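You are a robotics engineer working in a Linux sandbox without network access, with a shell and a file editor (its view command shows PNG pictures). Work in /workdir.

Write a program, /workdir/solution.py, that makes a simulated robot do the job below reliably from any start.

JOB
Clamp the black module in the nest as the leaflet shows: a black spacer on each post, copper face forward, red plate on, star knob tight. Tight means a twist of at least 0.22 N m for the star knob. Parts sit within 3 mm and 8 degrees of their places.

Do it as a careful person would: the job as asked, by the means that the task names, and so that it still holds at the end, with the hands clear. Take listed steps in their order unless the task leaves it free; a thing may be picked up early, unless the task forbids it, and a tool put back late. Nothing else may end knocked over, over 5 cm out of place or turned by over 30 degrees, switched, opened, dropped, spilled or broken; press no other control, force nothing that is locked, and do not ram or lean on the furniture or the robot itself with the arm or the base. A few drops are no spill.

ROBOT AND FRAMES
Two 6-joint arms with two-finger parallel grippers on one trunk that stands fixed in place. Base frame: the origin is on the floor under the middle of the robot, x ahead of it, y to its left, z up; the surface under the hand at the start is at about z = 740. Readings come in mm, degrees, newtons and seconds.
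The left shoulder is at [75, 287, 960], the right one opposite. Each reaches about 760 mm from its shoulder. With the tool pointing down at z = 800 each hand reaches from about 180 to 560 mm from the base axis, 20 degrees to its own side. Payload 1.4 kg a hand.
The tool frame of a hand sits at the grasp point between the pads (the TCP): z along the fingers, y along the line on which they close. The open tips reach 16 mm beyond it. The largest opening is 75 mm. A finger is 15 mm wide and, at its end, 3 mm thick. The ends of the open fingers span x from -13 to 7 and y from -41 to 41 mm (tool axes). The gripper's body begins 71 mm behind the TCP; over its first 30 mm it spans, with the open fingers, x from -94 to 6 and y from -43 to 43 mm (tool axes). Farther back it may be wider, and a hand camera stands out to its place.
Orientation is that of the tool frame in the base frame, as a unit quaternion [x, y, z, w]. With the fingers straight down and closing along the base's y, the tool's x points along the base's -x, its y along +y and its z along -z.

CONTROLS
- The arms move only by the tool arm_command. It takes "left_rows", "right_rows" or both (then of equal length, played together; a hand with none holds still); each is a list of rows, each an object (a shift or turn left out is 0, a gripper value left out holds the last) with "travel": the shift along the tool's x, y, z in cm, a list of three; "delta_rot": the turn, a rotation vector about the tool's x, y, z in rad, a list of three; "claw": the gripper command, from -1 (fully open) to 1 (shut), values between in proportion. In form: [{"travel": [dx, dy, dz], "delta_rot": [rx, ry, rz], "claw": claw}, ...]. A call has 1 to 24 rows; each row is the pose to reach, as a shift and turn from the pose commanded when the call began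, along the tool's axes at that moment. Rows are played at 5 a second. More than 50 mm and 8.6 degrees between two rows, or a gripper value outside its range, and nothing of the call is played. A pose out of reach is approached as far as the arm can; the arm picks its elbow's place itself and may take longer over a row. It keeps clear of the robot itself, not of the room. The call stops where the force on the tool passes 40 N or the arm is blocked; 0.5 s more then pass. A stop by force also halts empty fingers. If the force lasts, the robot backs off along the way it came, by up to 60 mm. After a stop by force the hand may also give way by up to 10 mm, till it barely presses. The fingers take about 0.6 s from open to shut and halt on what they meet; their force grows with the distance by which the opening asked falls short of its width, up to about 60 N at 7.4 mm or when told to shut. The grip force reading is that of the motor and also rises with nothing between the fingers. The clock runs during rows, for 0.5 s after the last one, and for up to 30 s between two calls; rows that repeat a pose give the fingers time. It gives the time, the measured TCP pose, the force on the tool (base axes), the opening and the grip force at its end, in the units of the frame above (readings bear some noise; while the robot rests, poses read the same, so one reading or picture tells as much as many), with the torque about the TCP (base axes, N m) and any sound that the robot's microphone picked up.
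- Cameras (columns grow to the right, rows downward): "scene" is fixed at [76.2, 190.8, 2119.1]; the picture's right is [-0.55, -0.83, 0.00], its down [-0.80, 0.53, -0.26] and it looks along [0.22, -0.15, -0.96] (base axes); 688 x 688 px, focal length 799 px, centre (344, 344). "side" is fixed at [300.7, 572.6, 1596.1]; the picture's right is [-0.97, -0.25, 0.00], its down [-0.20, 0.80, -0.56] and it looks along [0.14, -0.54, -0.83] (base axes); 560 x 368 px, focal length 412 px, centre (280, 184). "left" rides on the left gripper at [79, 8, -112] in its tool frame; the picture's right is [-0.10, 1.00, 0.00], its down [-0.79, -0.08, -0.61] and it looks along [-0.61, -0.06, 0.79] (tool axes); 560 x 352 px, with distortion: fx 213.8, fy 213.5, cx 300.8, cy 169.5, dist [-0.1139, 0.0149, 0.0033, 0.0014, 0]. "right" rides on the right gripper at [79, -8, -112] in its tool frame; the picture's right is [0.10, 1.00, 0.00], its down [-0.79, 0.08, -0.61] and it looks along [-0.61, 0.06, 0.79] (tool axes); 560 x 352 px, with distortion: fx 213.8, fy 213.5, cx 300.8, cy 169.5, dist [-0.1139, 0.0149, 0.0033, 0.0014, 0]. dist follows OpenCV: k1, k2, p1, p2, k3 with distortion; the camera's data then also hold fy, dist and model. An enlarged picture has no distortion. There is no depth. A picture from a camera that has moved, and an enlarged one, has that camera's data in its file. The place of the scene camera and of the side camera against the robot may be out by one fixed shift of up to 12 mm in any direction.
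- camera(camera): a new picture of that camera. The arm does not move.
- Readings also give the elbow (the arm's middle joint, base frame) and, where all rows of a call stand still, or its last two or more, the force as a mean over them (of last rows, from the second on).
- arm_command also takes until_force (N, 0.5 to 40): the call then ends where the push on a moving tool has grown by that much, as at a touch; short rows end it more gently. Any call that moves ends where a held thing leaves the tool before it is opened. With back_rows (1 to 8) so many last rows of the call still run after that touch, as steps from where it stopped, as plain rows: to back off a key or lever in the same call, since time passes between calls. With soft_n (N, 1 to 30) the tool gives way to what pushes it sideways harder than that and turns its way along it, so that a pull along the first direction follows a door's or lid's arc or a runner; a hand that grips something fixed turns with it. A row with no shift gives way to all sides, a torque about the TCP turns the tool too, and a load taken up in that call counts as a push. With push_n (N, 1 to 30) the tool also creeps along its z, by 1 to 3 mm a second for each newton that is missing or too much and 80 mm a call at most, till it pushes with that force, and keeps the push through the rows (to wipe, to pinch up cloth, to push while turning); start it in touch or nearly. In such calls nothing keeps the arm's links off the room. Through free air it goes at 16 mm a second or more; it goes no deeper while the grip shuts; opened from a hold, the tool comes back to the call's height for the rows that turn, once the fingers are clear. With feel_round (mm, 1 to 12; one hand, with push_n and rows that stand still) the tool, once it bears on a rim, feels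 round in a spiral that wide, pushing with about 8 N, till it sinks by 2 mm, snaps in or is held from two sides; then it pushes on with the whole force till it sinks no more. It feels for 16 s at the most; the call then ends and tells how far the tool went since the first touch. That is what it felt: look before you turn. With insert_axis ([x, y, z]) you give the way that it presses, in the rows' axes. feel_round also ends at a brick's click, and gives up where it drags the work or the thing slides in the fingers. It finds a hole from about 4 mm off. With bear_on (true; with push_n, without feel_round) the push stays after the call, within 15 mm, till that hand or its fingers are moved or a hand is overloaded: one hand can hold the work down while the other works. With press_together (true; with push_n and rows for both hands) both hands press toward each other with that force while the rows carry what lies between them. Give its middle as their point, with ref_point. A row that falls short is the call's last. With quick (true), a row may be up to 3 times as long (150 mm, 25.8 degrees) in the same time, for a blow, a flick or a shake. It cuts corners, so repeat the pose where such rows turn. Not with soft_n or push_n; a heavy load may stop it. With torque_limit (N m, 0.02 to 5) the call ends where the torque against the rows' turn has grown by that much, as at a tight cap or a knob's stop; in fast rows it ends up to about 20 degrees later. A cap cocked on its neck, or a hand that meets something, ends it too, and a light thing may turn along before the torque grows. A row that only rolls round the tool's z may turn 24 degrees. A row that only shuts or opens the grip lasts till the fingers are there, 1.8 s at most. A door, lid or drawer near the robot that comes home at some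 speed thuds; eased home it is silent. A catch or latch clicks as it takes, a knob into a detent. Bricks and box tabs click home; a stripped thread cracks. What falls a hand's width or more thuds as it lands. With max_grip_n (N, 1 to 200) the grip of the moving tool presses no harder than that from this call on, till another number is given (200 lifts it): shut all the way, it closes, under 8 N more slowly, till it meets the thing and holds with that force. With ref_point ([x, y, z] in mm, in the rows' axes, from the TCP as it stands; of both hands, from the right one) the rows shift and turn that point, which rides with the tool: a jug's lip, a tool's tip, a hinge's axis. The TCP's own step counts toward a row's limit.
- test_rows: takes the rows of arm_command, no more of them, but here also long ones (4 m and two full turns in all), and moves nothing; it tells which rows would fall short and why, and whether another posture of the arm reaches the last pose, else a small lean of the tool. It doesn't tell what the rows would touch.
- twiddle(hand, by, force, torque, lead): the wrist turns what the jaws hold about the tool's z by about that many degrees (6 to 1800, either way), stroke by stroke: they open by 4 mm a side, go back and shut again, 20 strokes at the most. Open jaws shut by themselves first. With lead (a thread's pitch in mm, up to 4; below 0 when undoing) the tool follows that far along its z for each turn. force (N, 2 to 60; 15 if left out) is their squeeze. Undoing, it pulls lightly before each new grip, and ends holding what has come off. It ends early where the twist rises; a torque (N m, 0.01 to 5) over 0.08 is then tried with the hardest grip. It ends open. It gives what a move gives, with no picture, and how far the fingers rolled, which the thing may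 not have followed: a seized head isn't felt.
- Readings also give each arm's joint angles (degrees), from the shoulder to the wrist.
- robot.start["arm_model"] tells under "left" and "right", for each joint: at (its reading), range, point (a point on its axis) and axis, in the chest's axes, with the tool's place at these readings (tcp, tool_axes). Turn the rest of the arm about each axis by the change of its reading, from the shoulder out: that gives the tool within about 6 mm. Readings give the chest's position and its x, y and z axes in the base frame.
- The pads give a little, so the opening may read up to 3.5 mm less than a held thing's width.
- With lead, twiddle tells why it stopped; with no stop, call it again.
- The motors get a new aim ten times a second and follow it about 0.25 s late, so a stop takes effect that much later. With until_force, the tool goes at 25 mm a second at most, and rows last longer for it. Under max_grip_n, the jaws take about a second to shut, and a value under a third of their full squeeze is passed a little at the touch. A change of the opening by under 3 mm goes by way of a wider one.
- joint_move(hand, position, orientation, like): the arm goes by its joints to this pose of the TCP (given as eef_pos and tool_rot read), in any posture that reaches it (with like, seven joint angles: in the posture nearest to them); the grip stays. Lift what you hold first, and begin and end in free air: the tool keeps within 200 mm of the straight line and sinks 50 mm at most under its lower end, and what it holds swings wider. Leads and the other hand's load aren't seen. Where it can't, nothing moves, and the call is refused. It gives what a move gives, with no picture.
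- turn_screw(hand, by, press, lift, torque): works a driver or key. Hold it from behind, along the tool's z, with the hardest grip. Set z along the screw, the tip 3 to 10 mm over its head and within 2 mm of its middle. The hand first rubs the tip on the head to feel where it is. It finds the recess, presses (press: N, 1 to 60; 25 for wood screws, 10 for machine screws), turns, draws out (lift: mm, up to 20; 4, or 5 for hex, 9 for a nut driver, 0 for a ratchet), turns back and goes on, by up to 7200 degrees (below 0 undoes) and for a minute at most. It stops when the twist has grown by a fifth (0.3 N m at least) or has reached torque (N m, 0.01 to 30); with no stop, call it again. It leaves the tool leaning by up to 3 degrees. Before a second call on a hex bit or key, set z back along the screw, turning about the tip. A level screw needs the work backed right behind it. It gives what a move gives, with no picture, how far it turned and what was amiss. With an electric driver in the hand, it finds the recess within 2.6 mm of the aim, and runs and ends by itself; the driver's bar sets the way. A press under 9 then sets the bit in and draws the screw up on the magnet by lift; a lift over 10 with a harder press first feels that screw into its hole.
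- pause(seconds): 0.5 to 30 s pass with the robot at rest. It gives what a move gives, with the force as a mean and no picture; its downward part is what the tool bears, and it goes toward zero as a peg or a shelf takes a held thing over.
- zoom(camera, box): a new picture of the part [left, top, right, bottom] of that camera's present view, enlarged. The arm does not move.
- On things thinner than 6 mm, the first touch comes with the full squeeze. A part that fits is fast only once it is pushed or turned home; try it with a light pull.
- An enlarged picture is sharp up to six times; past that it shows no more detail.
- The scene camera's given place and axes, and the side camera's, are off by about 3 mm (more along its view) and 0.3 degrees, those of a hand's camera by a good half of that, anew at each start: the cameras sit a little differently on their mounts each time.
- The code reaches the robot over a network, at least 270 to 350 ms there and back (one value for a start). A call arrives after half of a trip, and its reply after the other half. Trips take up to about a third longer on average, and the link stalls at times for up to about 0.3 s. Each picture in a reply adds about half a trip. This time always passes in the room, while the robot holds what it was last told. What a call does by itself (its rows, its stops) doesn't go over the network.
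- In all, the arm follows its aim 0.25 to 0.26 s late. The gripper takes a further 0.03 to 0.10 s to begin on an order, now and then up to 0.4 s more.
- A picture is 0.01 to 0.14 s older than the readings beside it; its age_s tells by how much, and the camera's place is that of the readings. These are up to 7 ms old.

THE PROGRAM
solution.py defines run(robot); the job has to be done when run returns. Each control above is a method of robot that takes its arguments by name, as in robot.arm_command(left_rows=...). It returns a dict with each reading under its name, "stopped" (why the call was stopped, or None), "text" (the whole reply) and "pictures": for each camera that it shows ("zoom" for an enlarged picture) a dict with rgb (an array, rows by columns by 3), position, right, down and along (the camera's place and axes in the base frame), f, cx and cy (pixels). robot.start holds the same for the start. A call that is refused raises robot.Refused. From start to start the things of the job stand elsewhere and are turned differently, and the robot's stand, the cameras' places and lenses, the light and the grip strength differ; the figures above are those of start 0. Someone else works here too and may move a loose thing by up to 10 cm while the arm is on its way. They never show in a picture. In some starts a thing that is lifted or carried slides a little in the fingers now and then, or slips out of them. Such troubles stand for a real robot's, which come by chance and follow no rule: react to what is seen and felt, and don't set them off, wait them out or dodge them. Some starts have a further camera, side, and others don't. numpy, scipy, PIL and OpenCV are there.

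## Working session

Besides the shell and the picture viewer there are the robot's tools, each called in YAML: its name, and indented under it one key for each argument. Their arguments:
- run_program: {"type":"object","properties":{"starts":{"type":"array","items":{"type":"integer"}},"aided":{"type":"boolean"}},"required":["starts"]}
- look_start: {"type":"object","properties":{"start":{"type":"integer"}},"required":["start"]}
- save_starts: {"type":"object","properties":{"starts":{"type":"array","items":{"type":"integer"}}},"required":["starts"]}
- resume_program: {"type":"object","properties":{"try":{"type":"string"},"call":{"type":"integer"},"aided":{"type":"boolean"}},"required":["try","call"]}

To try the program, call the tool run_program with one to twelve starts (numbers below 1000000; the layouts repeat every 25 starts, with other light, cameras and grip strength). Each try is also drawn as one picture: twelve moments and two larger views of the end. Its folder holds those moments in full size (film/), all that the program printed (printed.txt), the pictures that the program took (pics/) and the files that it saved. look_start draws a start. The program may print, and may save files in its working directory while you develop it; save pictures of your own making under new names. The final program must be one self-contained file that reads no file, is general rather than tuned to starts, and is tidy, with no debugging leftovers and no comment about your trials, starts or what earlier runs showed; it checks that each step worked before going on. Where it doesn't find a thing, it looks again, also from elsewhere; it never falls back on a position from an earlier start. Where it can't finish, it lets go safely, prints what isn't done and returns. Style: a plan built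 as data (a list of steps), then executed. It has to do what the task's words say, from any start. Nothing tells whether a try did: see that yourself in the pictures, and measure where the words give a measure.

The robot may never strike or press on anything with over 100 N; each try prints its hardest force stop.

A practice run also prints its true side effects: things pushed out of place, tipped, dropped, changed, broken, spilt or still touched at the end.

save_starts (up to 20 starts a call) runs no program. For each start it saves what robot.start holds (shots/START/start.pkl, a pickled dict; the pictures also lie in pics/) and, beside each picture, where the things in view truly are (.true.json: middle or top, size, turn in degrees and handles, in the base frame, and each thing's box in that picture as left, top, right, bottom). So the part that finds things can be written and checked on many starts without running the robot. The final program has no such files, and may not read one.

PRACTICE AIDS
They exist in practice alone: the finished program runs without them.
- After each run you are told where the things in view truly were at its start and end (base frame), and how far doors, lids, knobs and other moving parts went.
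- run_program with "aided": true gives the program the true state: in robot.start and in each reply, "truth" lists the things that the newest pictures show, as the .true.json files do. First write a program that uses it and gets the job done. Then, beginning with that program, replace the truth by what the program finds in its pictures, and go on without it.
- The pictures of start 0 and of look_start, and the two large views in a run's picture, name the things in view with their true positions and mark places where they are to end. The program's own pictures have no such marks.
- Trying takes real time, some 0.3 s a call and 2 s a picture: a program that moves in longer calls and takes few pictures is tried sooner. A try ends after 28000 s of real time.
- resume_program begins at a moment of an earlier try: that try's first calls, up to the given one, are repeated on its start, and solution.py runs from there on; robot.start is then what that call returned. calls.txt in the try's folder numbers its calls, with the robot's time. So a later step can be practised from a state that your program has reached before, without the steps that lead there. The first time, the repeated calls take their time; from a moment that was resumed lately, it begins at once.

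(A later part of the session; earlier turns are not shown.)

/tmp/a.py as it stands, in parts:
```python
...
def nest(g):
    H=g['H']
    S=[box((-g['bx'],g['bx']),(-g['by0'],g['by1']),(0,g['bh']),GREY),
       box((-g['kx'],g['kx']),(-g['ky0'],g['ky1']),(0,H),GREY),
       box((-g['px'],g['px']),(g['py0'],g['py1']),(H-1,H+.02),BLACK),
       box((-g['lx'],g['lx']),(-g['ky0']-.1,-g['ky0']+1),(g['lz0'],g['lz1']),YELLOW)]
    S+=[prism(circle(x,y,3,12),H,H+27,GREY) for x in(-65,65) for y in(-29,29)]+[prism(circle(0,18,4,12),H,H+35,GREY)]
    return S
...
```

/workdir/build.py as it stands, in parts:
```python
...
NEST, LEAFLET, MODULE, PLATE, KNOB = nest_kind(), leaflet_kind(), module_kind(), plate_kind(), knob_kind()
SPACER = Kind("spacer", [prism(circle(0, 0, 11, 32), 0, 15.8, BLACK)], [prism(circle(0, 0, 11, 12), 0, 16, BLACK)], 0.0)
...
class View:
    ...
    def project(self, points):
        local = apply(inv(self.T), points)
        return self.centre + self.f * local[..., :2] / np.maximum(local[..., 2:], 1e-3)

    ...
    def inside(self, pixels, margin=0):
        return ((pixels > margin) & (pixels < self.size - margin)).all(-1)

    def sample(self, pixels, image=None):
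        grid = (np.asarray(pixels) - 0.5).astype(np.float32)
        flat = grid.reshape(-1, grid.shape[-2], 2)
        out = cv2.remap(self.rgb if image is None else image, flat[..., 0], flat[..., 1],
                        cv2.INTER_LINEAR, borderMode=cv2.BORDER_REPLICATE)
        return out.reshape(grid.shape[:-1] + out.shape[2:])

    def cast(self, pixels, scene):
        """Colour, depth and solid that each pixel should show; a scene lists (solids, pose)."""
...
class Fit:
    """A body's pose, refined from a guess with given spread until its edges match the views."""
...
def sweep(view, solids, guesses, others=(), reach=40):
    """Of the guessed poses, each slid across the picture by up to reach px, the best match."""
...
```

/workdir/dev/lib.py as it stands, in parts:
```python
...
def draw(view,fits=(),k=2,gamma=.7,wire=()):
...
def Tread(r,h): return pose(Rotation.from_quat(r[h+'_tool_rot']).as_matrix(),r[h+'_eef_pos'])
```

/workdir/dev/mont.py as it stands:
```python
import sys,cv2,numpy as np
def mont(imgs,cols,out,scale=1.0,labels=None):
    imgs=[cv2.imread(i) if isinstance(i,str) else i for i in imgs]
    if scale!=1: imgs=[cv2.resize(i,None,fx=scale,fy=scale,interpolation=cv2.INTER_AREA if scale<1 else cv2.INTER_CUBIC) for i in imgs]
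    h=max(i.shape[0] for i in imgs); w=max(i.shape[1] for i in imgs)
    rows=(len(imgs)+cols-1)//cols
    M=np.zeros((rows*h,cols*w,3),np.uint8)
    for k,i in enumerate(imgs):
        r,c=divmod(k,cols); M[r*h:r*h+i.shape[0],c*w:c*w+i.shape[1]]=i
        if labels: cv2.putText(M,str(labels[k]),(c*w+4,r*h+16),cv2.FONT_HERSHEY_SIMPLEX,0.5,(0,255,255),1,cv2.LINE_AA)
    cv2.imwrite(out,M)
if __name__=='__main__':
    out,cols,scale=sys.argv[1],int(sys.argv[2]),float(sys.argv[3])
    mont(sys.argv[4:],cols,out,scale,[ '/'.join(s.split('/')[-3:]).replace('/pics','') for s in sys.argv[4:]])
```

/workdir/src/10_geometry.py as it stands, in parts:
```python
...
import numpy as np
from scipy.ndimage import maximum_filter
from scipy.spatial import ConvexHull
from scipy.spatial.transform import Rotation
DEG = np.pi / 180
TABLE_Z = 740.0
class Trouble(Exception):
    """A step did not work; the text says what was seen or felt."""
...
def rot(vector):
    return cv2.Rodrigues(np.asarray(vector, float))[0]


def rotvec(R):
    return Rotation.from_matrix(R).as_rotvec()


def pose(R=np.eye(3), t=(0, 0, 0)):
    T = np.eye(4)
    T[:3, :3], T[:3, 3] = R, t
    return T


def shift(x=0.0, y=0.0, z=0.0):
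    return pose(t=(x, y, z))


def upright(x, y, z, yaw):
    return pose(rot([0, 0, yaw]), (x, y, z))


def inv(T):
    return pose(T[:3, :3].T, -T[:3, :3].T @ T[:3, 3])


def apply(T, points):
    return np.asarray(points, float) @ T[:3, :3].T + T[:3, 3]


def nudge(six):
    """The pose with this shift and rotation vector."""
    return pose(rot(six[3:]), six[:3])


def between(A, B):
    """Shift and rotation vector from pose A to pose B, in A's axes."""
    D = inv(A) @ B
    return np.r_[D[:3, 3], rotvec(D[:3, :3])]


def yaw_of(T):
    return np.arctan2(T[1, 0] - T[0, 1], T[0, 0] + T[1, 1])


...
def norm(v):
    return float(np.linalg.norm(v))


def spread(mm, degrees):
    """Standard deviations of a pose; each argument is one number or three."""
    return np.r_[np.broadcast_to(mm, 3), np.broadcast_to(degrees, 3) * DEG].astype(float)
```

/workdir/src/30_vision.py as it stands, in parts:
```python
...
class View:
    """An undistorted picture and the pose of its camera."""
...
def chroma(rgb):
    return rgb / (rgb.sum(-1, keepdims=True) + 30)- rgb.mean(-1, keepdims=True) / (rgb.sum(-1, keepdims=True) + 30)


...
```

View /tmp/m.png

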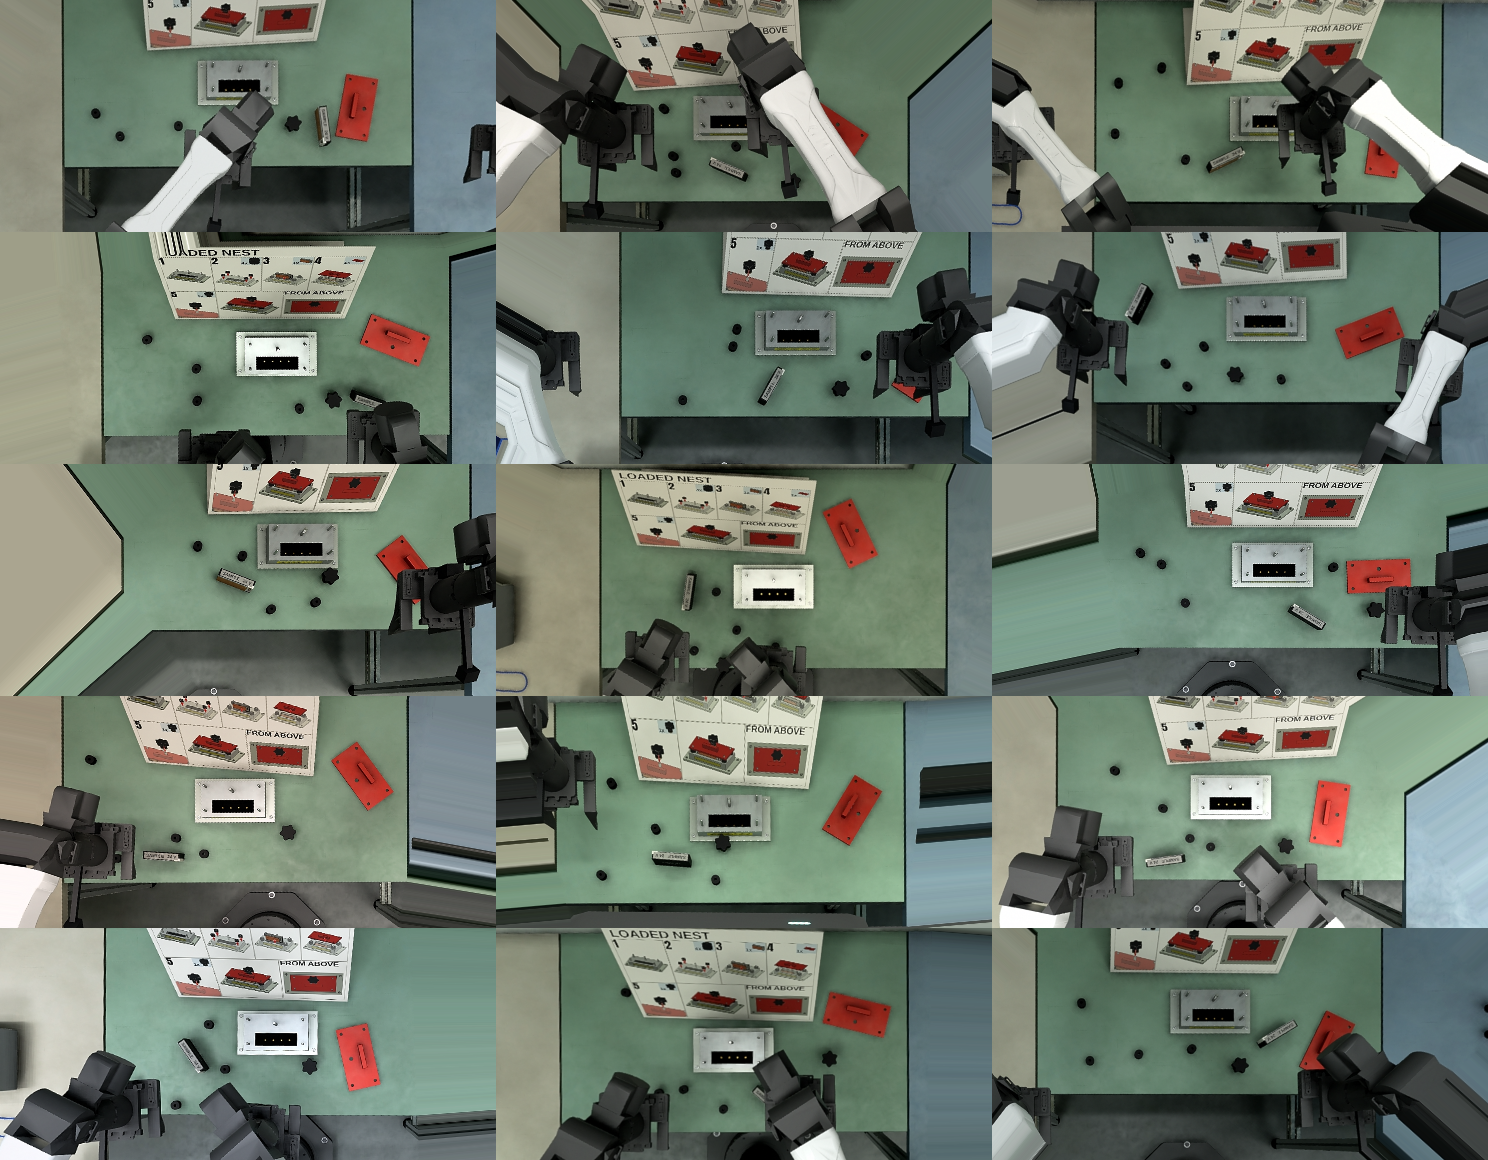

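```bash
cd /workdir; cat > src/40_arm.py <<'EOF'


# ---------------------------------------------------------------- cameras and arms

JOINTS = [0, 1, 3, 4, 5, 6]
FRICTION = np.array([0.19, 0.75, 0.42, 0.32, 0.31, 0.27]) * DEG
FLEX = np.array([0, 0.05, 0.2, 0.3, 0.6, 0]) * DEG
DOWN = np.diag([-1.0, 1.0, -1.0])


def pointing(yaw, tilt):
    """Tool axes with the fingers down, leaning away from the hand's camera by tilt."""
    return rot([0, 0, yaw]) @ rot([0, -tilt, 0]) @ DOWN


def eased(count):
    """Fractions of a way that begin and end gently."""
    return (1 - np.cos(np.linspace(0, np.pi, count + 1)[1:])) / 2


class Camera:
    def __init__(self, robot, name):
        self.robot, self.name = robot, name
        picture = robot.start["pictures"][name]
        self.whole = View(picture)
        self.k1, self.k2 = np.asarray(picture.get("dist", (0, 0)))[:2]

    def picture(self, points=None, T=None):
        """A view enlarged to hold the points, for a camera at pose T; with no points, all of it."""
        size = self.whole.size
        middle, half = size / 2, size / 2
        if points is not None:
            local = apply(inv(self.whole.T if T is None else T), points)
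            flat = np.clip(local[:, :2] / np.maximum(local[:, 2:], 10), -1.5, 1.5)
            square = (flat ** 2).sum(1, keepdims=True)
            pixels = self.whole.centre + self.whole.f * flat * (1 + self.k1 * square + self.k2 * square ** 2)
            half = size / 2 * np.clip((np.ptp(pixels, axis=0) / size).max(), 1 / 6, 1)
            middle = np.clip((pixels.min(0) + pixels.max(0)) / 2, half, size - half)
        corners = np.r_[middle - half, middle + half].round().astype(int).tolist()
        return View(self.robot.zoom(camera=self.name, box=corners)["pictures"]["zoom"])


class Chain:
    """Closed-form kinematics of an arm, from the robot's description of it."""

    def __init__(self, model, chest):
        point, axis = np.array(model["point"])[JOINTS] + chest, np.array(model["axis"])[JOINTS]
        tool = pose(Rotation.from_matrix(np.transpose(model["tool_axes"])).as_matrix(), np.add(model["tcp"], chest))
        wrist = point[4] + axis[4] * ((point[5] - point[4]) @ axis[4])
        self.base = np.r_[point[0, :2], point[1, 2]]
        self.offset = norm(np.cross(point[1] - self.base, axis[1]))
        self.links = np.linalg.norm(np.cross(np.diff(np.r_[point[1:4], [wrist]], axis=0), axis[1]), axis=1)
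        self.links[2] = norm(np.cross(point[3] - wrist, axis[4]))
        self.wrist = apply(inv(tool), wrist)
        self.range = np.array(model["range"])[JOINTS] * DEG
        self.zero = 0.0
        self.zero = np.array(model["at"])[JOINTS] * DEG - self.joints(tool)

    def joints(self, T):
        """Joint angles for tool poses (any leading shape); a straight elbow where out of reach."""
        x, z = T[..., :3, 0], T[..., :3, 2]
        wrist = T[..., :3, :3] @ self.wrist + T[..., :3, 3] - self.base
        turn = np.arctan2(wrist[..., 1], wrist[..., 0])
        side = np.stack([-np.sin(turn), np.cos(turn), 0 * turn], -1)
        hand = np.arctan2(z[..., 0] * np.cos(turn) + z[..., 1] * np.sin(turn), z[..., 2]) % (2 * np.pi)
        upper, fore, last = self.links
        out = np.hypot(wrist[..., 0], wrist[..., 1]) - self.offset - last * np.sin(hand)
        up = wrist[..., 2] - last * np.cos(hand)
        span = out ** 2 + up ** 2
        elbow = np.arccos(np.clip((span - upper ** 2 - fore ** 2) / (2 * upper * fore), -1, 1))
        shoulder = np.arctan2(out, up) - np.arctan2(fore * np.sin(elbow), upper + fore * np.cos(elbow))
        pivot = np.cross(side, z)
        roll = np.arctan2((np.cross(pivot, x) * z).sum(-1), (pivot * x).sum(-1))
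        swing = -np.arcsin(np.clip((z * side).sum(-1), -1, 1))
        return np.stack([turn, shoulder, elbow, hand - shoulder - elbow, swing, roll], -1) + self.zero

    def frames(self, q):
        """The frame after each joint; the last one is the tool's."""
        angles = q - self.zero
        steps = [self.base, (self.offset, 0, 0)] + [(0, 0, length) for length in self.links] + [(0, 0, 0)]
        frames = [np.eye(4)]
        for step, axis, angle in zip(steps, np.eye(3)[[2, 1, 1, 1, 0, 2]], angles):
            frames.append(frames[-1] @ pose(rot(axis * angle), step))
        return frames[1:] + [frames[-1] @ shift(*-self.wrist)]

    def tool(self, q):
        return self.frames(q)[-1]

    def load(self, q):
        """The torque of the arm's weight about each joint, in N m."""
        frames = self.frames(q)
        weights = [(2, 12.0, frames[2][:3, 3]), (3, 8.0, frames[3][:3, 3]), (4, 6.0, frames[4][:3, 3]),
                   (5, 7.0, apply(frames[6], (-40, 0, -95)))]
        torque = np.zeros(6)
        for joint, axis in ((1, 1), (2, 1), (3, 1), (4, 0)):
            lever = sum(weight * (at - frames[joint][:3, 3]) for beyond, weight, at in weights if beyond > joint)
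            torque[joint] = (lever[0] * frames[joint][1, axis] - lever[1] * frames[joint][0, axis]) / 1000
        return torque

    def slack(self, q):
        """Degrees to the nearest limit of any joint or to a straight elbow."""
        limits = np.minimum(q - self.range[:, 0], self.range[:, 1] - q).min(-1)
        return np.minimum(limits, q[..., 2] - self.zero[2] - 14 * DEG) / DEG


class Arm:
    """One arm, steered by where its tool truly is rather than by where it is read."""

    def __init__(self, robot, name):
        self.robot, self.name = robot, name
        self.chain = Chain(robot.start["arm_model"][name], np.array(robot.start["chest position"]))
        self.camera = Camera(robot, name)
        self.errors = np.r_[np.zeros(9), FLEX]
        self.sightings = []
        self.held, self.grip = None, np.eye(4)
        self.read(robot.start)
        self.command, self.command_known = self.q.copy(), False
        self.given_mount = inv(self.chain.tool(self.q)) @ self.camera.whole.T
        self.mount = self.given_mount

    def read(self, reply):
        rotation = Rotation.from_quat(reply[self.name + "_tool_rot"]).as_matrix()
        self.q = self.chain.joints(pose(rotation, reply[self.name + "_eef_pos"]))
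        self.gap = float(reply[self.name + "_finger_gap"])
        self.force, self.moment = np.array(reply[self.name + "_wrist_force"]), np.array(reply[self.name + "_moment"])

    def truly(self, q, errors=None):
        """The tool's true pose at these readings; errors are a shift, joint offsets and flex."""
        errors = self.errors if errors is None else errors
        return shift(*errors[:3]) @ self.chain.tool(q + errors[3:9] + errors[9:] * self.chain.load(q))

    @property
    def T(self):
        return self.truly(self.q)

    def roughly(self, T):
        """Readings for many true poses, with the flex of a middling posture."""
        return self.chain.joints(shift(*-self.errors[:3]) @ T) - self.errors[3:9] - self.errors[9:] * (0, 9, 4, 0, 0, 0)

    def readings(self, T):
        q = self.roughly(T)
        return q + self.errors[9:] * ((0, 9, 4, 0, 0, 0) - self.chain.load(q))

    def calibrate(self, seen):
        """Adds a sighting of the tool's true pose and fits the arm's errors to all of them."""
        self.sightings.append((self.q.copy(), seen))
        usual, sigma = np.r_[np.zeros(9), FLEX], np.r_[10, 10, 10, np.full(6, 2 * DEG), FLEX * 0.6 + 1e-6]

        def misses(scaled):
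            errors = usual + scaled * sigma
            return np.r_[np.concatenate([between(self.truly(q, errors), T) / spread(1, 0.3) for q, T in self.sightings]), scaled]

        self.errors = usual + sigma * least_squares(misses, (self.errors - usual) / sigma, loss="soft_l1", f_scale=2).x

    def look(self, points=None):
        view = self.camera.picture(points, self.T @ self.mount)
        self.q = self.chain.joints(view.given @ inv(self.given_mount))
        view.T = self.T @ self.mount
        return view

    def play(self, commands, gaps=None, **options):
        """Runs through these joint commands and openings; tells why it stopped, if it did."""
        gaps = [None] * len(commands) if gaps is None else np.broadcast_to(gaps, len(commands))
        steps, last = [], self.command
        for command, gap in zip(commands, gaps):
            way = between(self.chain.tool(last), self.chain.tool(command))
            count = 1 + int(max(norm(way[:3]) / 42, norm(way[3:]) / (7.8 * DEG)))
            steps += [(last + (command - last) * (i + 1) / count, gap) for i in range(count)]
            last = command
        for first in range(0, len(steps), 24):
            origin, rows = self.chain.tool(self.command), []
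            for command, gap in steps[first:first + 24]:
                way = between(origin, self.chain.tool(command))
                rows.append({"travel": (way[:3] / 10).tolist(), "delta_rot": way[3:].tolist()})
                if gap is not None:
                    rows[-1]["claw"] = float(np.clip(1 - gap / 37.5, -1, 1))
            reply = self.robot.arm_command(**{self.name + "_rows": rows}, **options)
            self.read(reply)
            self.command = command
            if reply["stopped"]:
                self.command, self.command_known = self.q.copy(), False
                return reply["stopped"]
        return None

    def jump(self, q):
        """Goes by the joints to these readings, which also settles what is commanded."""
        T = self.chain.tool(q)
        like = np.insert(q / DEG, 2, 0.0).tolist()
        self.read(self.robot.joint_move(hand=self.name, position=T[:3, 3].tolist(), like=like,
                                        orientation=Rotation.from_matrix(T[:3, :3]).as_quat().tolist()))
        self.command, self.command_known = q, True

    def leading(self, path):
        """Commands that run ahead of a path of readings by the joints' friction."""
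        lead = self.command - self.q
        way = path[-1] - self.q
        ahead = np.sign(way) * np.where(lead * way > 0, np.clip(np.abs(lead), FRICTION * 0.8, FRICTION * 2.5), FRICTION)
        return [q + np.where(np.abs(way) > 0.06 * DEG, ahead, lead - way) for q in path]

    def line(self, goal, step=15.0, gap=None, **options):
        """Moves the tool straight to a true pose, at about step mm a row."""
        start = self.T
        way = between(start, goal)
        count = 1 + int(max(norm(way[:3]) / step, norm(way[3:]) / (5 * DEG)) + 0.7)
        path = [self.readings(start @ nudge(way * part)) for part in eased(count)]
        return self.play(self.leading(path), gap, **options)

    def reach(self, goal, tolerance=1.5, tries=3, step=15.0):
        for _ in range(tries):
            stopped = self.line(goal, step)
            if stopped or norm(self.T[:3, 3] - goal[:3, 3]) < tolerance:
                return stopped
        return None

    def trim(self, point, goal):
        """Brings a point of the tool over its goal with the wrist alone, shaking off its friction."""
        def misses(q):
            T = self.truly(q)
            return np.r_[(apply(T, point) - apply(goal, point))[:2], rotvec(T[:3, :3] @ goal[:3, :3].T)[2]]

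        now = misses(self.q)
        slopes = np.transpose([(misses(self.q + 1e-4 * np.eye(6)[i]) - now) / 1e-4 for i in (3, 4, 5)])
        command = np.r_[self.command[:3], self.q[3:] - np.linalg.solve(slopes, now)]
        shake = np.r_[0, 0, 0, 1.8 * FRICTION[3:]]
        return self.play([command + shake * size for size in (1, -0.9, 0.8, -0.7, 0.6, -0.5, 0.4, -0.3, 0)])

    def open(self, gap):
        return self.play([self.command] * 3, np.linspace(self.gap, gap, 3)[[1, 2, 2]])
EOF
sed -i 's/^from scipy.spatial import ConvexHull/from scipy.optimize import least_squares\nfrom scipy.spatial import ConvexHull/' src/10_geometry.py
python3 - <<'EOF'
import re
s=open('/workdir/src/30_vision.py').read()
s=s.replace("""    return rgb / (rgb.sum(-1, keepdims=True) + 30)- rgb.mean(-1, keepdims=True) / (rgb.sum(-1, keepdims=True) + 30)""","""    return (rgb - rgb.mean(-1, keepdims=True)) / (rgb.sum(-1, keepdims=True) + 30)""")
open('/workdir/src/30_vision.py','w').write(s)
EOF
cat > /tmp/g.py <<'EOF'
import sys; sys.path.insert(0,'/workdir/dev')
from lib import *
D=pickle.load(open('/workdir/runs/007_start10/log.pkl','rb'))
for h in('left','right'):
    ch=Chain(D['start']['arm_model'][h],np.array(D['start']['chest position'])); print(ch.base,ch.offset,ch.links,ch.wrist,ch.zero/DEG)
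    E=[]
    for s in D['log'][h]:
        T=Tread(s['r'],h); q=ch.joints(T); E.append(np.r_[q/DEG-np.array(s['r'][h+'_joint angles'])[JOINTS],np.abs(between(T,ch.tool(q))).max()])
    print(np.mean(E,0),np.std(E,0),ch.load(q),ch.slack(q)); print(s['r'][h+'_eef_pos'],s['r'][h+'_tool_rot'],s['r'][h+'_joint angles'])
print(D['shots'][0]['p']['position'].tolist(),D['shots'][0]['p']['right'].tolist())
for st in range(5):
    d=pickle.load(open(f'/workdir/shots/{st}/start.pkl','rb'))
    for h in('left','right'):
        ch=Chain(d['arm_model'][h],np.array(d['chest position'])); print(ch.base,round(ch.offset,2),ch.links,ch.wrist,ch.zero/DEG)
EOF
python3 /tmp/g.py
```

```text
[ 59.9 299.9 960.1] 20.00872000000001 [264.04 252.21  73.95] [ -43.94   -0.02 -166.31] [ -3.58   0.01  13.75 -13.75  90.7   -4.59]
[-29.95   0.03  -0.    -0.03  -6.31 -30.51   0.  ] [ 35.03   0.07   0.08   0.07  21.27 102.91   0.  ] [ 0.   11.82  5.36  0.22  0.01  0.  ] 35.12729744423893
[518.1, 237.7, 833.1] [-0.176, 0.98, 0.002, 0.088] [6.4, 47.9, 0.0, 69.5, 53.0, 93.0, 26.5]
[  59.9 -300.1  960.1] 19.97196000000001 [263.97 252.19  74.02] [ -44.02   -0.02 -166.29] [  0.01  -0.02  13.79 -13.78  90.     0.01]
[ 0.02  0.03 -0.03 -0.01 -0.    0.02  0.  ] [0.04 0.05 0.08 0.08 0.06 0.05 0.  ] [ 0.    7.14  4.53 -0.04  0.    0.  ] 41.45580613577609
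[328.0, -334.5, 844.7] [-0.004, 1.0, 0.007, -0.005] [-6.7, 17.4, 0.0, 116.7, 46.6, 89.2, -7.1]
[414.5, 250.1, 930.6] [0.7698, -0.6383, 0.0095]
[ 60.1 300.  959.9] 19.96 [264.03 252.22  74.05] [ -44.07   -0.06 -166.3 ] [ 78.92  -0.02  13.79 -13.76  90.62  78.36]
[  60.1 -300.   959.9] 20.02 [263.98 252.3   74.01] [ -43.95   -0.05 -166.31] [  0.01   0.01  13.76 -13.77  90.     0.01]
[ 60.  300.  959.9] 19.99 [264.05 252.16  73.98] [ -43.98    0.04 -166.32] [ 51.4   -0.02  13.76 -13.75  90.68  50.82]
[  60.  -300.   959.9] 20.03 [264.01 252.24  73.93] [ -43.98    0.01 -166.29] [ -0.     0.01  13.75 -13.75  90.    -0.  ]
[ 60.1 299.9 959.9] 19.99 [264.01 252.21  74.04] [ -43.99    0.02 -166.24] [-77.38  -0.01  13.77 -13.76  91.54 -76.94]
[  60.1 -300.1  959.9] 20.02 [264.02 252.24  74.04] [ -43.96    0.03 -166.29] [ -0.     0.01  13.74 -13.75  90.     0.  ]
[ 59.9 300.  960. ] 20.01 [263.99 252.18  74.  ] [ -43.98   -0.02 -166.23] [ 88.8   -0.02  13.78 -13.76  90.5   88.28]
[  59.9 -300.   960. ] 19.97 [264.01 252.29  74.01] [ -44.07   -0.08 -166.24] [  0.01  -0.    13.76 -13.75  90.     0.01]
[ 59.9 300.  959.8] 19.95 [263.96 252.24  74.04] [ -43.92   -0.04 -166.35] [-35.9    0.    13.78 -13.78  90.31 -35.54]
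[  59.9 -300.   959.8] 20.03 [264.   252.17  74.01] [ -44.04    0.05 -166.32] [  0.    -0.02  13.78 -13.76  90.     0.  ]
```

```bash
cd /workdir; python3 - <<'EOF'
s=open('src/40_arm.py').read()
s=s.replace('''        self.range = np.array(model["range"])[JOINTS] * DEG
        self.zero = 0.0
        self.zero = np.array(model["at"])[JOINTS] * DEG - self.joints(tool)
''','''        now = self.joints(tool)
        sense = np.sign([frame[:3, k] @ way for frame, k, way in zip(self.frames(now), AXES, axis)])
        room = (np.array(model["range"]) - np.array(model["at"])[:, None])[JOINTS] * DEG
        self.range = np.sort(now[:, None] + sense[:, None] * room, axis=1)
''')
s=s.replace("swing, roll], -1) + self.zero","swing, roll], -1)")
s=s.replace("        angles = q - self.zero\n","").replace("np.eye(3)[[2, 1, 1, 1, 0, 2]], angles)","np.eye(3)[AXES], q)")
s=s.replace("q[..., 2] - self.zero[2] - 14 * DEG","q[..., 2] - 14 * DEG")
s=s.replace("JOINTS = [0, 1, 3, 4, 5, 6]\n","JOINTS, AXES = [0, 1, 3, 4, 5, 6], [2, 1, 1, 1, 0, 2]\n")
s=s.replace('''        like = np.insert(q / DEG, 2, 0.0).tolist()
''','').replace(" like=like,","")
open('src/40_arm.py','w').write(s)
EOF
cat > /tmp/g.py <<'EOF'
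import sys; sys.path.insert(0,'/workdir/dev')
from lib import *
d=pickle.load(open(f'/workdir/shots/2/start.pkl','rb'))
for h in('left','right'):
    ch=Chain(d['arm_model'][h],np.array(d['chest position'])); print(ch.range.T/DEG)
EOF
python3 /tmp/g.py
cat > src/50_bench.py <<'EOF'


# ---------------------------------------------------------------- what stands where

class Thing:
    def __init__(self, kind, T, fixed=False):
        self.kind, self.T, self.fixed = kind, T, fixed
        self.front_known = False

    def cage(self, margin, T=None):
        """Points that enclose it with a margin."""
        low, high = self.kind.corners.min(0) - margin, self.kind.corners.max(0) + margin
        return apply(self.T if T is None else T, list(itertools.product(*zip(low, high))))


def on_table(T):
    return upright(T[0, 3], T[1, 3], TABLE_Z, yaw_of(T))


def greenness(rgb):
    return (rgb[..., 1] - (rgb[..., 0] + rgb[..., 2]) / 2) / (rgb[..., 1] + 40)


class Plan:
    """A view laid flat on the table, which shows where the table is bare."""
    CELL = 2.0

    def __init__(self, view):
        self.view = view
        x, y = np.meshgrid(np.arange(180, 760, self.CELL), np.arange(-640, 640, self.CELL), indexing="ij")
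        self.points = np.stack([x, y, np.full_like(x, TABLE_Z + 10)], -1)
        self.pixels = view.project(self.points)
        self.seen = view.inside(self.pixels, 2)
        self.rgb = cv2.GaussianBlur(view.sample(self.pixels), (0, 0), 0.7)
        green = greenness(self.rgb)
        surely = self.seen & (green > 0.07) & (self.rgb[..., 1] > self.rgb[..., 2] * 1.08)
        if surely.sum() < 2000:
            raise Trouble("the green table is not in view")
        self.bare = (self.seen & (green > 0.5 * np.median(green[surely])) & (self.rgb[..., 1] > self.rgb[..., 2])
                     & (self.rgb[..., 1] > 0.45 * np.median(self.rgb[surely, 1])))
        patches = label(binary_opening(self.bare, iterations=3))[0]
        self.table = patches == np.bincount(patches[patches > 0]).argmax()
        outline = cv2.convexHull(cv2.findNonZero(self.table.astype(np.uint8)))
        self.top = cv2.fillConvexPoly(np.zeros(x.shape, np.uint8), outline, 1) > 0

    def covered(self, scene):
        depth = self.view.cast(self.pixels[self.top], scene)[1]
        mask = np.zeros_like(self.top)
        mask[self.top] = np.isfinite(depth)
        return mask

    def blobs(self, mask, least):
        """The patches of a mask with at least this area, largest first."""
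        patches, count = label(binary_opening(mask & self.top & self.seen, iterations=2))
        areas = np.bincount(patches.ravel())[1:] * self.CELL ** 2
        return [patches == i + 1 for i in np.argsort(-areas) if areas[i] >= least]


class Bench:
    """The things found so far and the room that they leave."""

    def __init__(self):
        self.things, self.nest, self.spots = [], None, np.zeros((0, 3))

    def loose(self, kind):
        return [thing for thing in self.things if thing.kind is kind and not thing.fixed]

    def scene(self, *but):
        return [(thing.kind.solids, thing.T) for thing in self.things if thing not in but]

    def room(self, points, *but):
        """The least distance (up to 40 mm) of each set of points from the things."""
        out = np.full(points.shape[:-1], 40.0)
        for thing in self.things:
            if thing not in but:
                local = apply(inv(thing.T), points)
                for solid in thing.kind.bulk:
                    near = (np.abs(local - solid.middle) < np.ptp(solid.points, axis=0) / 2 + 40).all(-1)
                    apart = (local[near] @ solid.planes[:, :3].T + solid.planes[:, 3]).max(-1)
                    out[near] = np.minimum(out[near], apart)
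        return out.min(-1)

    def match(self, view, kind, guess, yaws, reach, *but):
        """The best fit of a kind that stands within reach (mm) of a guess, turned by one of the yaws."""
        others = self.scene(*but)
        scale = view.f / max(apply(inv(view.T), guess[:3, 3])[2], 50)
        found, _ = sweep(view, kind.solids, [guess @ upright(0, 0, 0, yaw) for yaw in yaws], others, int(reach * scale) + 2)
        middle = apply(found, (0, 0, kind.height / 2))
        ray = middle - view.T[:3, 3]
        start = on_table(shift(*ray * (TABLE_Z - found[2, 3]) / ray[2]) @ found)
        return Fit([view], kind.solids, start, spread((8, 8, 4), (0.5, 0.5, 6 if kind.period else 0.01)), others)

    def find_nest(self, plan, closer):
        dark = plan.rgb.max(-1) < 0.4 * np.median(plan.rgb[plan.table, 1])
        blobs = [blob for blob in plan.blobs(dark, 1500) if blob.sum() * plan.CELL ** 2 < 5000]
        for blob in sorted(blobs, key=lambda blob: plan.bare[binary_dilation(blob, iterations=4)].mean()):
            points = plan.points[blob]
            along = np.linalg.eigh(np.cov(points[:, :2].T))[1][:, 1]
            guess = upright(*points.mean(0)[:2], TABLE_Z, np.arctan2(*(along * -np.sign(along[1]))[::-1])) @ shift(y=18)
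            fit = self.match(closer(Thing(NEST, guess).cage(30)), NEST, guess, np.arange(-6, 7, 3) * DEG, 25)
            if fit.share > 0.6:
                self.nest = Thing(NEST, on_table(fit.T), fixed=True)
                behind = self.nest.T @ shift(y=85)
                self.things.append(self.nest)
                leaflet = self.match(plan.view, LEAFLET, behind, np.arange(-15, 16, 3) * DEG, 80)
                self.things.append(Thing(LEAFLET, on_table(leaflet.T), fixed=True))
                return

    def identify(self, view, points):
        """The part that best explains these points of a plan, or None."""
        middle = points.mean(0)
        reach = np.linalg.norm(points - middle, axis=1).max()
        guess, best = upright(*middle[:2], TABLE_Z, 0), (0.55, None)
        for kind in (SPACER, KNOB, MODULE, PLATE):
            if kind.radius < 2.2 * reach + 4:
                yaws = np.arange(0, min(kind.period, np.pi) + 1e-3, 7.5 * DEG)
                fit = self.match(view, kind, guess, yaws, np.clip(reach - kind.radius, 0, 60) + 16)
                if kind.period > np.pi:
                    turned = self.match(view, kind, on_table(fit.T), [np.pi], 6)
                    fit = max(fit, turned, key=lambda fit: fit.share)
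                if fit.share > best[0] and fit.count >= 12 and abs(fit.T[2, 3] - TABLE_Z) < 20:
                    best = (fit.share, Thing(kind, on_table(fit.T)))
        return best[1]

    def survey(self, view, closer):
        """Adds the things that a view shows on the table; closer gives an enlarged view of some points."""
        plan = Plan(view)
        if self.nest is None:
            self.find_nest(plan, closer)
        if self.nest is None:
            return
        if not len(self.spots):
            self.spots = plan.points[::12, ::12][binary_erosion(plan.top, iterations=30)[::12, ::12]]
        done = np.zeros_like(plan.top)
        for _ in range(14):
            known = binary_dilation(plan.covered(self.scene()), iterations=3)
            blobs = [blob for blob in plan.blobs(~plan.bare & ~known & ~done, 110)
                     if (plan.bare | known)[binary_dilation(blob, iterations=4) & ~blob].mean() > 0.5]
            if not blobs:
                return
            points = plan.points[blobs[0]]
            thing = self.identify(closer(np.r_[points + (25, 25, 30), points - (25, 25, 10)]), points)
            if thing is not None and self.room(apply(thing.T, [(0, 0, 8)])) > 3:
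                self.things.append(thing)
            else:
                done |= blobs[0]
EOF
sed -i 's/^from scipy.ndimage import maximum_filter/from scipy.ndimage import binary_dilation, binary_erosion, binary_opening, label, maximum_filter/' src/10_geometry.py
sed -i 's/class Plan:/class Map:/; s/plan = Plan(view)/plan = Map(view)/' src/50_bench.py; sed -i 's/\bplan\b/chart/g; s/class Map:/class Chart:/; s/= Map(view)/= Chart(view)/' src/50_bench.py
cat > dev/mk.py <<'EOF'
"""usage: mk.py [extra dev files...]  -> solution.py = src + extras"""
import glob,sys
s=''.join(open(f).read() for f in sorted(glob.glob('/workdir/src/*.py')))
for f in sys.argv[1:]: s+='\n\n'+open(f).read()
compile(s,'solution.py','exec'); open('/workdir/solution.py','w').write(s); print(len(s.splitlines()),'lines')
EOF
cat > dev/p_survey.py <<'EOF'
import pickle,time
def parkq(a):
    sg=1 if a.name=='left' else -1; az=sg*65*DEG
    return a.chain.joints(pose(pointing(az,0),a.chain.base+[215*np.cos(az),215*np.sin(az),0]))
def run(robot):
    A=[Arm(robot,h) for h in('left','right')]
    for a in A: a.jump(parkq(a))
    cam=Camera(robot,'scene'); b=Bench(); views=[]
    def closer(p=None):
        v=cam.picture(p); views.append(dict(rgb=v.rgb.astype(np.uint8),f=v.f,cx=v.centre[0],cy=v.centre[1],right=v.T[:3,0],down=v.T[:3,1],along=v.T[:3,2],position=v.T[:3,3])); return v
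    t=time.process_time()
    try: b.survey(closer(),closer)
    finally: pickle.dump(views,open('views.pkl','wb'))
    print(len(views),round(time.process_time()-t,1),[(t.kind.name,*t.T[:2,3].round().astype(int).tolist(),round(yaw_of(t.T)/DEG)) for t in b.things])
EOF
python3 dev/mk.py dev/p_survey.py
cat > /tmp/g.py <<'EOF'
import sys; sys.path.insert(0,'/workdir/dev')
from lib import *
for st in (5,9):
    v=View(load(f'/workdir/shots/{st}/pics/000_scene.png')); b=Bench(); t=time.time()
    b.survey(v,lambda p:v); print(time.time()-t,[(t.kind.name,*t.T[:2,3].round().astype(int).tolist(),round(yaw_of(t.T)/DEG)) for t in b.things])
    print([(t['name'][-6:],t['centre'][:2],t['yaw']) for t in json.load(open(f'/workdir/shots/{st}/pics/000_scene.true.json'))['things']])
EOF
python3 /tmp/g.py
```

```text
[[-173.    -87.99  -11.77  -74.24  -88.   -118.  ]
 [ 148.    118.01  161.23  101.76   88.    118.  ]]
[[-148.    -88.01  -11.74  -74.25  -88.   -118.  ]
 [ 173.    117.99  161.26  101.75   88.    118.  ]]
777 lines
13.100648880004883 [('nest', 544, -65, -90), ('leaflet', 634, -56, -86), ('plate', 510, -323, -69), ('module', 574, 247, 154), ('knob', 398, 9, 24), ('spacer', 431, 186, 0), ('spacer', 375, 132, 0)]
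[('module', [583.0, 237.0], 154.0), (' plate', [520.0, -330.0], -69.0), ('spacer', [441.0, 177.0], 136.0), ('spacer', [384.0, 123.0], 5.0), ('spacer', [484.0, 82.0], 44.0), ('spacer', [402.0, -110.0], -117.0), ('r knob', [408.0, 1.0], 89.0)]
10.728717565536499 [('nest', 501, 35, -90), ('leaflet', 579, 47, -95), ('plate', 561, -285, 36), ('knob', 417, -101, 32), ('spacer', 601, 393, 0), ('spacer', 406, 180, 0)]
[('module', [364.0, 200.0], -94.0), (' plate', [564.0, -292.0], 36.0), ('spacer', [359.0, 321.0], -31.0), ('spacer', [410.0, 174.0], -47.0), ('spacer', [370.0, 104.0], -90.0), ('spacer', [605.0, 387.0], -52.0), ('r knob', [421.0, -106.0], 157.0), ('sleeve', [448.0, -675.0], -90.0), ('sleeve', [513.0, -675.0], -90.0), ('eaflet', [677.0, 32.0], -95.0)]
```

run_program:
  starts: [1,2,4,6,8,9,10,13]

```text
start 1: the program ran to its end; ended at 28 s after 11 calls; force stops 0; side effects: none; picture: runs/008_start1/film.png
truly, at the start (base frame, mm): sample module middle [322.0, 36.0, 761.0], turned 67.0 degrees; clamp plate middle [422.0, -220.0, 750.0], turned -124.0 degrees; nest spacer middle [359.0, 176.0, 748.0], turned 74.0 degrees; nest spacer middle [476.0, 199.0, 748.0], turned -172.0 degrees; nest spacer middle [382.0, 21.0, 748.0], turned 86.0 degrees; nest spacer middle [318.0, 170.0, 748.0], turned 6.0 degrees; star knob middle [292.0, -120.0, 757.0], turned -14.0 degrees; nest leaflet middle [631.0, 72.0, 873.0], turned -86.0 degrees
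truly, at the end (base frame, mm): sample module middle [322.0, 36.0, 761.0], turned 67.0 degrees; clamp plate middle [422.0, -220.0, 750.0], turned -124.0 degrees; nest spacer middle [359.0, 176.0, 748.0], turned 74.0 degrees; nest spacer middle [476.0, 199.0, 748.0], turned -172.0 degrees; nest spacer middle [382.0, 21.0, 748.0], turned 86.0 degrees; nest spacer middle [318.0, 170.0, 748.0], turned 6.0 degrees; star knob middle [292.0, -120.0, 757.0], turned -14.0 degrees; long sleeve middle [398.0, -675.0, 773.0], turned -90.0 degrees; electronic load middle [383.0, 770.0, 799.0], turned -90.0 degrees; long sleeve middle [463.0, -675.0, 773.0], turned -90.0 degrees
9 20.7 [('nest', 465, 27, -90), ('leaflet', 551, 64, -86), ('plate', 433, -223, -124), ('spacer', 394, 20, 0), ('knob', 304, -122, 46), ('spacer', 488, 201, 0), ('spacer', 370, 177, 0), ('spacer', 329, 170, 0)]

start 2: the program ran to its end; ended at 31 s after 13 calls; force stops 0; side effects: none; picture: runs/008_start2/film.png
truly, at the start (base frame, mm): sample module middle [345.0, 41.0, 761.0], turned -64.0 degrees; clamp plate middle [390.0, -362.0, 750.0], turned 172.0 degrees; nest spacer middle [539.0, 303.0, 748.0], turned 141.0 degrees; nest spacer middle [414.0, 312.0, 748.0], turned 64.0 degrees; nest spacer middle [577.0, 197.0, 748.0], turned -168.0 degrees; nest spacer middle [350.0, 137.0, 748.0], turned 156.0 degrees; star knob middle [328.0, -214.0, 757.0], turned 170.0 degrees; electronic load middle [383.0, 670.0, 799.0], turned -90.0 degrees; nest leaflet middle [642.0, -71.0, 873.0], turned -87.0 degrees
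truly, at the end (base frame, mm): sample module middle [345.0, 41.0, 761.0], turned -64.0 degrees; clamp plate middle [390.0, -362.0, 750.0], turned 172.0 degrees; nest spacer middle [539.0, 303.0, 748.0], turned 141.0 degrees; nest spacer middle [414.0, 312.0, 748.0], turned 64.0 degrees; nest spacer middle [577.0, 197.0, 748.0], turned -168.0 degrees; nest spacer middle [350.0, 137.0, 748.0], turned 156.0 degrees; star knob middle [328.0, -214.0, 757.0], turned 170.0 degrees; electronic load middle [383.0, 670.0, 799.0], turned -90.0 degrees; long sleeve middle [398.0, -775.0, 773.0], turned -90.0 degrees
11 23.4 [('nest', 465, -74, -90), ('leaflet', 560, -76, -88), ('plate', 400, -362, 172), ('module', 355, 41, -64), ('knob', 337, -213, 52), ('spacer', 553, 305, 0), ('spacer', 591, 197, 0), ('spacer', 426, 313, 0), ('spacer', 362, 137, 0)]

start 4: the program ran to its end; ended at 23 s after 11 calls; force stops 0; side effects: none; picture: runs/008_start4/film.png
truly, at the start (base frame, mm): sample module middle [368.0, -59.0, 761.0], turned -29.0 degrees; clamp plate middle [418.0, -438.0, 750.0], turned 146.0 degrees; nest spacer middle [469.0, 32.0, 748.0], turned 170.0 degrees; nest spacer middle [337.0, 156.0, 748.0], turned -6.0 degrees; nest spacer middle [447.0, -297.0, 748.0], turned 179.0 degrees; nest spacer middle [512.0, 22.0, 748.0], turned 76.0 degrees; star knob middle [361.0, -227.0, 757.0], turned -92.0 degrees; electronic load middle [433.0, 620.0, 799.0], turned -90.0 degrees; nest leaflet middle [693.0, -153.0, 873.0], turned -92.0 degrees
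truly, at the end (base frame, mm): sample module middle [368.0, -59.0, 761.0], turned -29.0 degrees; clamp plate middle [418.0, -438.0, 750.0], turned 146.0 degrees; nest spacer middle [469.0, 32.0, 748.0], turned 170.0 degrees; nest spacer middle [337.0, 156.0, 748.0], turned -6.0 degrees; nest spacer middle [447.0, -297.0, 748.0], turned 179.0 degrees; nest spacer middle [512.0, 22.0, 748.0], turned 76.0 degrees; star knob middle [361.0, -227.0, 757.0], turned -92.0 degrees; electronic load middle [433.0, 620.0, 799.0], turned -90.0 degrees
9 16.1 [('nest', 508, -127, -90), ('leaflet', 605, -153, -91), ('plate', 423, -449, 147), ('module', 371, -63, -29), ('knob', 364, -233, 28), ('spacer', 451, -303, 0), ('spacer', 517, 19, 0), ('spacer', 474, 29, 0), ('spacer', 340, 154, 0)]

start 6: the program ran to its end; ended at 26 s after 12 calls; force stops 0; side effects: none; picture: runs/008_start6/film.png
truly, at the start (base frame, mm): sample module middle [464.0, 33.0, 761.0], turned -111.0 degrees; clamp plate middle [495.0, -400.0, 750.0], turned 38.0 degrees; nest spacer middle [413.0, -167.0, 748.0], turned 157.0 degrees; nest spacer middle [553.0, 124.0, 748.0], turned -170.0 degrees; nest spacer middle [396.0, -56.0, 748.0], turned 28.0 degrees; nest spacer middle [529.0, 14.0, 748.0], turned 118.0 degrees; star knob middle [473.0, -196.0, 757.0], turned -110.0 degrees; electronic load middle [483.0, 620.0, 799.0], turned -90.0 degrees
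truly, at the end (base frame, mm): sample module middle [464.0, 33.0, 761.0], turned -111.0 degrees; clamp plate middle [495.0, -400.0, 750.0], turned 38.0 degrees; nest spacer middle [413.0, -167.0, 748.0], turned 157.0 degrees; nest spacer middle [553.0, 124.0, 748.0], turned -170.0 degrees; nest spacer middle [396.0, -56.0, 748.0], turned 28.0 degrees; nest spacer middle [529.0, 14.0, 748.0], turned 118.0 degrees; star knob middle [473.0, -196.0, 757.0], turned -110.0 degrees; electronic load middle [483.0, 620.0, 799.0], turned -90.0 degrees
10 18.4 [('nest', 555, -122, -90), ('leaflet', 641, -112, -89), ('plate', 496, -399, 38), ('module', 464, 35, -111), ('knob', 474, -196, 11), ('spacer', 554, 127, 0), ('spacer', 415, -167, 0), ('spacer', 530, 16, 0), ('spacer', 397, -55, 0)]

start 8: the program ran to its end; ended at 24 s after 11 calls; force stops 0; side effects: none; picture: runs/008_start8/film.png
truly, at the start (base frame, mm): sample module middle [373.0, -154.0, 761.0], turned 59.0 degrees; clamp plate middle [475.0, -336.0, 750.0], turned -88.0 degrees; nest spacer middle [497.0, -222.0, 748.0], turned 106.0 degrees; nest spacer middle [504.0, 201.0, 748.0], turned 97.0 degrees; nest spacer middle [408.0, 142.0, 748.0], turned 102.0 degrees; nest spacer middle [532.0, 253.0, 748.0], turned 143.0 degrees; star knob middle [391.0, -319.0, 757.0], turned 83.0 degrees; electronic load middle [433.0, 670.0, 799.0], turned -90.0 degrees
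truly, at the end (base frame, mm): sample module middle [373.0, -154.0, 761.0], turned 59.0 degrees; clamp plate middle [475.0, -336.0, 750.0], turned -88.0 degrees; nest spacer middle [497.0, -222.0, 748.0], turned 106.0 degrees; nest spacer middle [504.0, 201.0, 748.0], turned 97.0 degrees; nest spacer middle [408.0, 142.0, 748.0], turned 102.0 degrees; nest spacer middle [532.0, 253.0, 748.0], turned 143.0 degrees; star knob middle [391.0, -319.0, 757.0], turned 83.0 degrees; electronic load middle [433.0, 670.0, 799.0], turned -90.0 degrees; long sleeve middle [448.0, -775.0, 773.0], turned -90.0 degrees
9 16.8 [('nest', 508, -80, -90), ('leaflet', 604, -77, -90), ('plate', 480, -343, -88), ('module', 377, -162, 59), ('knob', 395, -329, 23), ('spacer', 538, 249, 0), ('spacer', 502, -231, 0), ('spacer', 509, 197, 0), ('spacer', 413, 138, 0)]

start 9: the program ran to its end; ended at 27 s after 11 calls; force stops 0; side effects: none; picture: runs/008_start9/film.png
truly, at the start (base frame, mm): sample module middle [364.0, 200.0, 761.0], turned -94.0 degrees; clamp plate middle [564.0, -292.0, 750.0], turned 36.0 degrees; nest spacer middle [359.0, 321.0, 748.0], turned -31.0 degrees; nest spacer middle [410.0, 174.0, 748.0], turned -47.0 degrees; nest spacer middle [370.0, 104.0, 748.0], turned -90.0 degrees; nest spacer middle [605.0, 387.0, 748.0], turned -52.0 degrees; star knob middle [421.0, -106.0, 757.0], turned 157.0 degrees; long sleeve middle [448.0, -675.0, 773.0], turned -90.0 degrees; long sleeve middle [513.0, -675.0, 773.0], turned -90.0 degrees; nest leaflet middle [677.0, 32.0, 873.0], turned -95.0 degrees
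truly, at the end (base frame, mm): sample module middle [364.0, 200.0, 761.0], turned -94.0 degrees; clamp plate middle [564.0, -292.0, 750.0], turned 36.0 degrees; nest spacer middle [359.0, 321.0, 748.0], turned -31.0 degrees; nest spacer middle [410.0, 174.0, 748.0], turned -47.0 degrees; nest spacer middle [370.0, 104.0, 748.0], turned -90.0 degrees; nest spacer middle [605.0, 387.0, 748.0], turned -52.0 degrees; star knob middle [421.0, -106.0, 757.0], turned 157.0 degrees; long sleeve middle [448.0, -675.0, 773.0], turned -90.0 degrees; electronic load middle [433.0, 770.0, 799.0], turned -90.0 degrees; long sleeve middle [513.0, -675.0, 773.0], turned -90.0 degrees
9 19.5 [('nest', 501, 36, -90), ('leaflet', 579, 47, -95), ('plate', 561, -285, 36), ('spacer', 406, 181, 0), ('knob', 418, -100, 37), ('spacer', 601, 394, 0), ('spacer', 355, 328, 0), ('spacer', 366, 111, 0)]

start 10: the program ran to its end; ended at 22 s after 11 calls; force stops 0; side effects: none; picture: runs/008_start10/film.png
truly, at the start (base frame, mm): sample module middle [348.0, 168.0, 761.0], turned 85.0 degrees; clamp plate middle [474.0, -275.0, 750.0], turned 148.0 degrees; nest spacer middle [301.0, 63.0, 748.0], turned 14.0 degrees; nest spacer middle [540.0, 318.0, 748.0], turned -157.0 degrees; nest spacer middle [314.0, 344.0, 748.0], turned 97.0 degrees; nest spacer middle [427.0, 211.0, 748.0], turned -97.0 degrees; star knob middle [385.0, 44.0, 757.0], turned 10.0 degrees; long sleeve middle [398.0, -675.0, 773.0], turned -90.0 degrees; long sleeve middle [463.0, -675.0, 773.0], turned -90.0 degrees; nest leaflet middle [635.0, 37.0, 873.0], turned -93.0 degrees
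truly, at the end (base frame, mm): sample module middle [348.0, 168.0, 761.0], turned 85.0 degrees; clamp plate middle [474.0, -275.0, 750.0], turned 148.0 degrees; nest spacer middle [301.0, 63.0, 748.0], turned 14.0 degrees; nest spacer middle [540.0, 318.0, 748.0], turned -157.0 degrees; nest spacer middle [314.0, 344.0, 748.0], turned 97.0 degrees; nest spacer middle [427.0, 211.0, 748.0], turned -97.0 degrees; star knob middle [385.0, 44.0, 757.0], turned 10.0 degrees; long sleeve middle [398.0, -675.0, 773.0], turned -90.0 degrees; electronic load middle [383.0, 770.0, 799.0], turned -90.0 degrees
9 14.5 [('nest', 451, 36, -90), ('leaflet', 543, 49, -93), ('plate', 471, -267, 149), ('module', 346, 177, 86), ('knob', 385, 53, 10), ('spacer', 541, 331, 0), ('spacer', 427, 221, 0), ('spacer', 311, 356, 0), ('spacer', 300, 72, 0)]

start 13: the program ran to its end; ended at 26 s after 13 calls; force stops 0; side effects: none; picture: runs/008_start13/film.png
truly, at the start (base frame, mm): sample module middle [330.0, -59.0, 761.0], turned -132.0 degrees; clamp plate middle [540.0, -279.0, 750.0], turned 76.0 degrees; nest spacer middle [597.0, 293.0, 748.0], turned 143.0 degrees; nest spacer middle [347.0, 212.0, 748.0], turned -140.0 degrees; nest spacer middle [356.0, 151.0, 748.0], turned 127.0 degrees; nest spacer middle [307.0, 53.0, 748.0], turned -30.0 degrees; star knob middle [430.0, -209.0, 757.0], turned -124.0 degrees; nest leaflet middle [626.0, 37.0, 873.0], turned -92.0 degrees
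truly, at the end (base frame, mm): sample module middle [330.0, -59.0, 761.0], turned -132.0 degrees; clamp plate middle [540.0, -279.0, 750.0], turned 76.0 degrees; nest spacer middle [597.0, 293.0, 748.0], turned 143.0 degrees; nest spacer middle [347.0, 212.0, 748.0], turned -140.0 degrees; nest spacer middle [356.0, 151.0, 748.0], turned 127.0 degrees; nest spacer middle [307.0, 53.0, 748.0], turned -30.0 degrees; star knob middle [430.0, -209.0, 757.0], turned -124.0 degrees; long sleeve middle [398.0, -675.0, 773.0], turned -90.0 degrees; electronic load middle [383.0, 770.0, 799.0], turned -90.0 degrees; long sleeve middle [463.0, -675.0, 773.0], turned -90.0 degrees
11 18.2 [('nest', 456, 28, -90), ('leaflet', 533, 39, -91), ('plate', 544, -280, 76), ('module', 332, -61, -132), ('knob', 434, -210, 56), ('spacer', 599, 296, 0), ('spacer', 358, 152, 0), ('spacer', 348, 213, 0), ('spacer', 309, 52, 0)]
```

```bash
cd /workdir; cat > /tmp/g.py <<'EOF'
import sys; sys.path.insert(0,'/workdir/dev')
from lib import *
ims=[]
for st,(x,y,yaw) in {1:(333,36,67),9:(360,207,-94),10:(346,177,85),13:(332,-61,-132),8:(377,-162,59),2:(355,41,-64)}.items():
    V=[View(p) for p in pickle.load(open(f'/workdir/runs/008_start{st}/views.pkl','rb'))][1:]
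    v=min(V,key=lambda v:norm(v.project([x,y,760])-344)); b=Bench()
    f=b.match(v,MODULE,upright(x,y,740,yaw*DEG),[0],10); print(st,f.share,f.count,v.f)
    ims.append(cv2.resize(draw(v,[f],k=2)[288:-288,288:-288],(450,450),interpolation=cv2.INTER_AREA))
mont(ims,3,'/tmp/m.png')
EOF
python3 /tmp/g.py
```

```text
1 0.921875 177 4074.6
9 0.6119402985074627 164 4736.7
10 0.8854625550660793 201 5012.8
13 0.8780487804878049 144 3652.6
8 0.8782608695652174 202 5383.5
2 0.8378378378378378 155 5704.0
```

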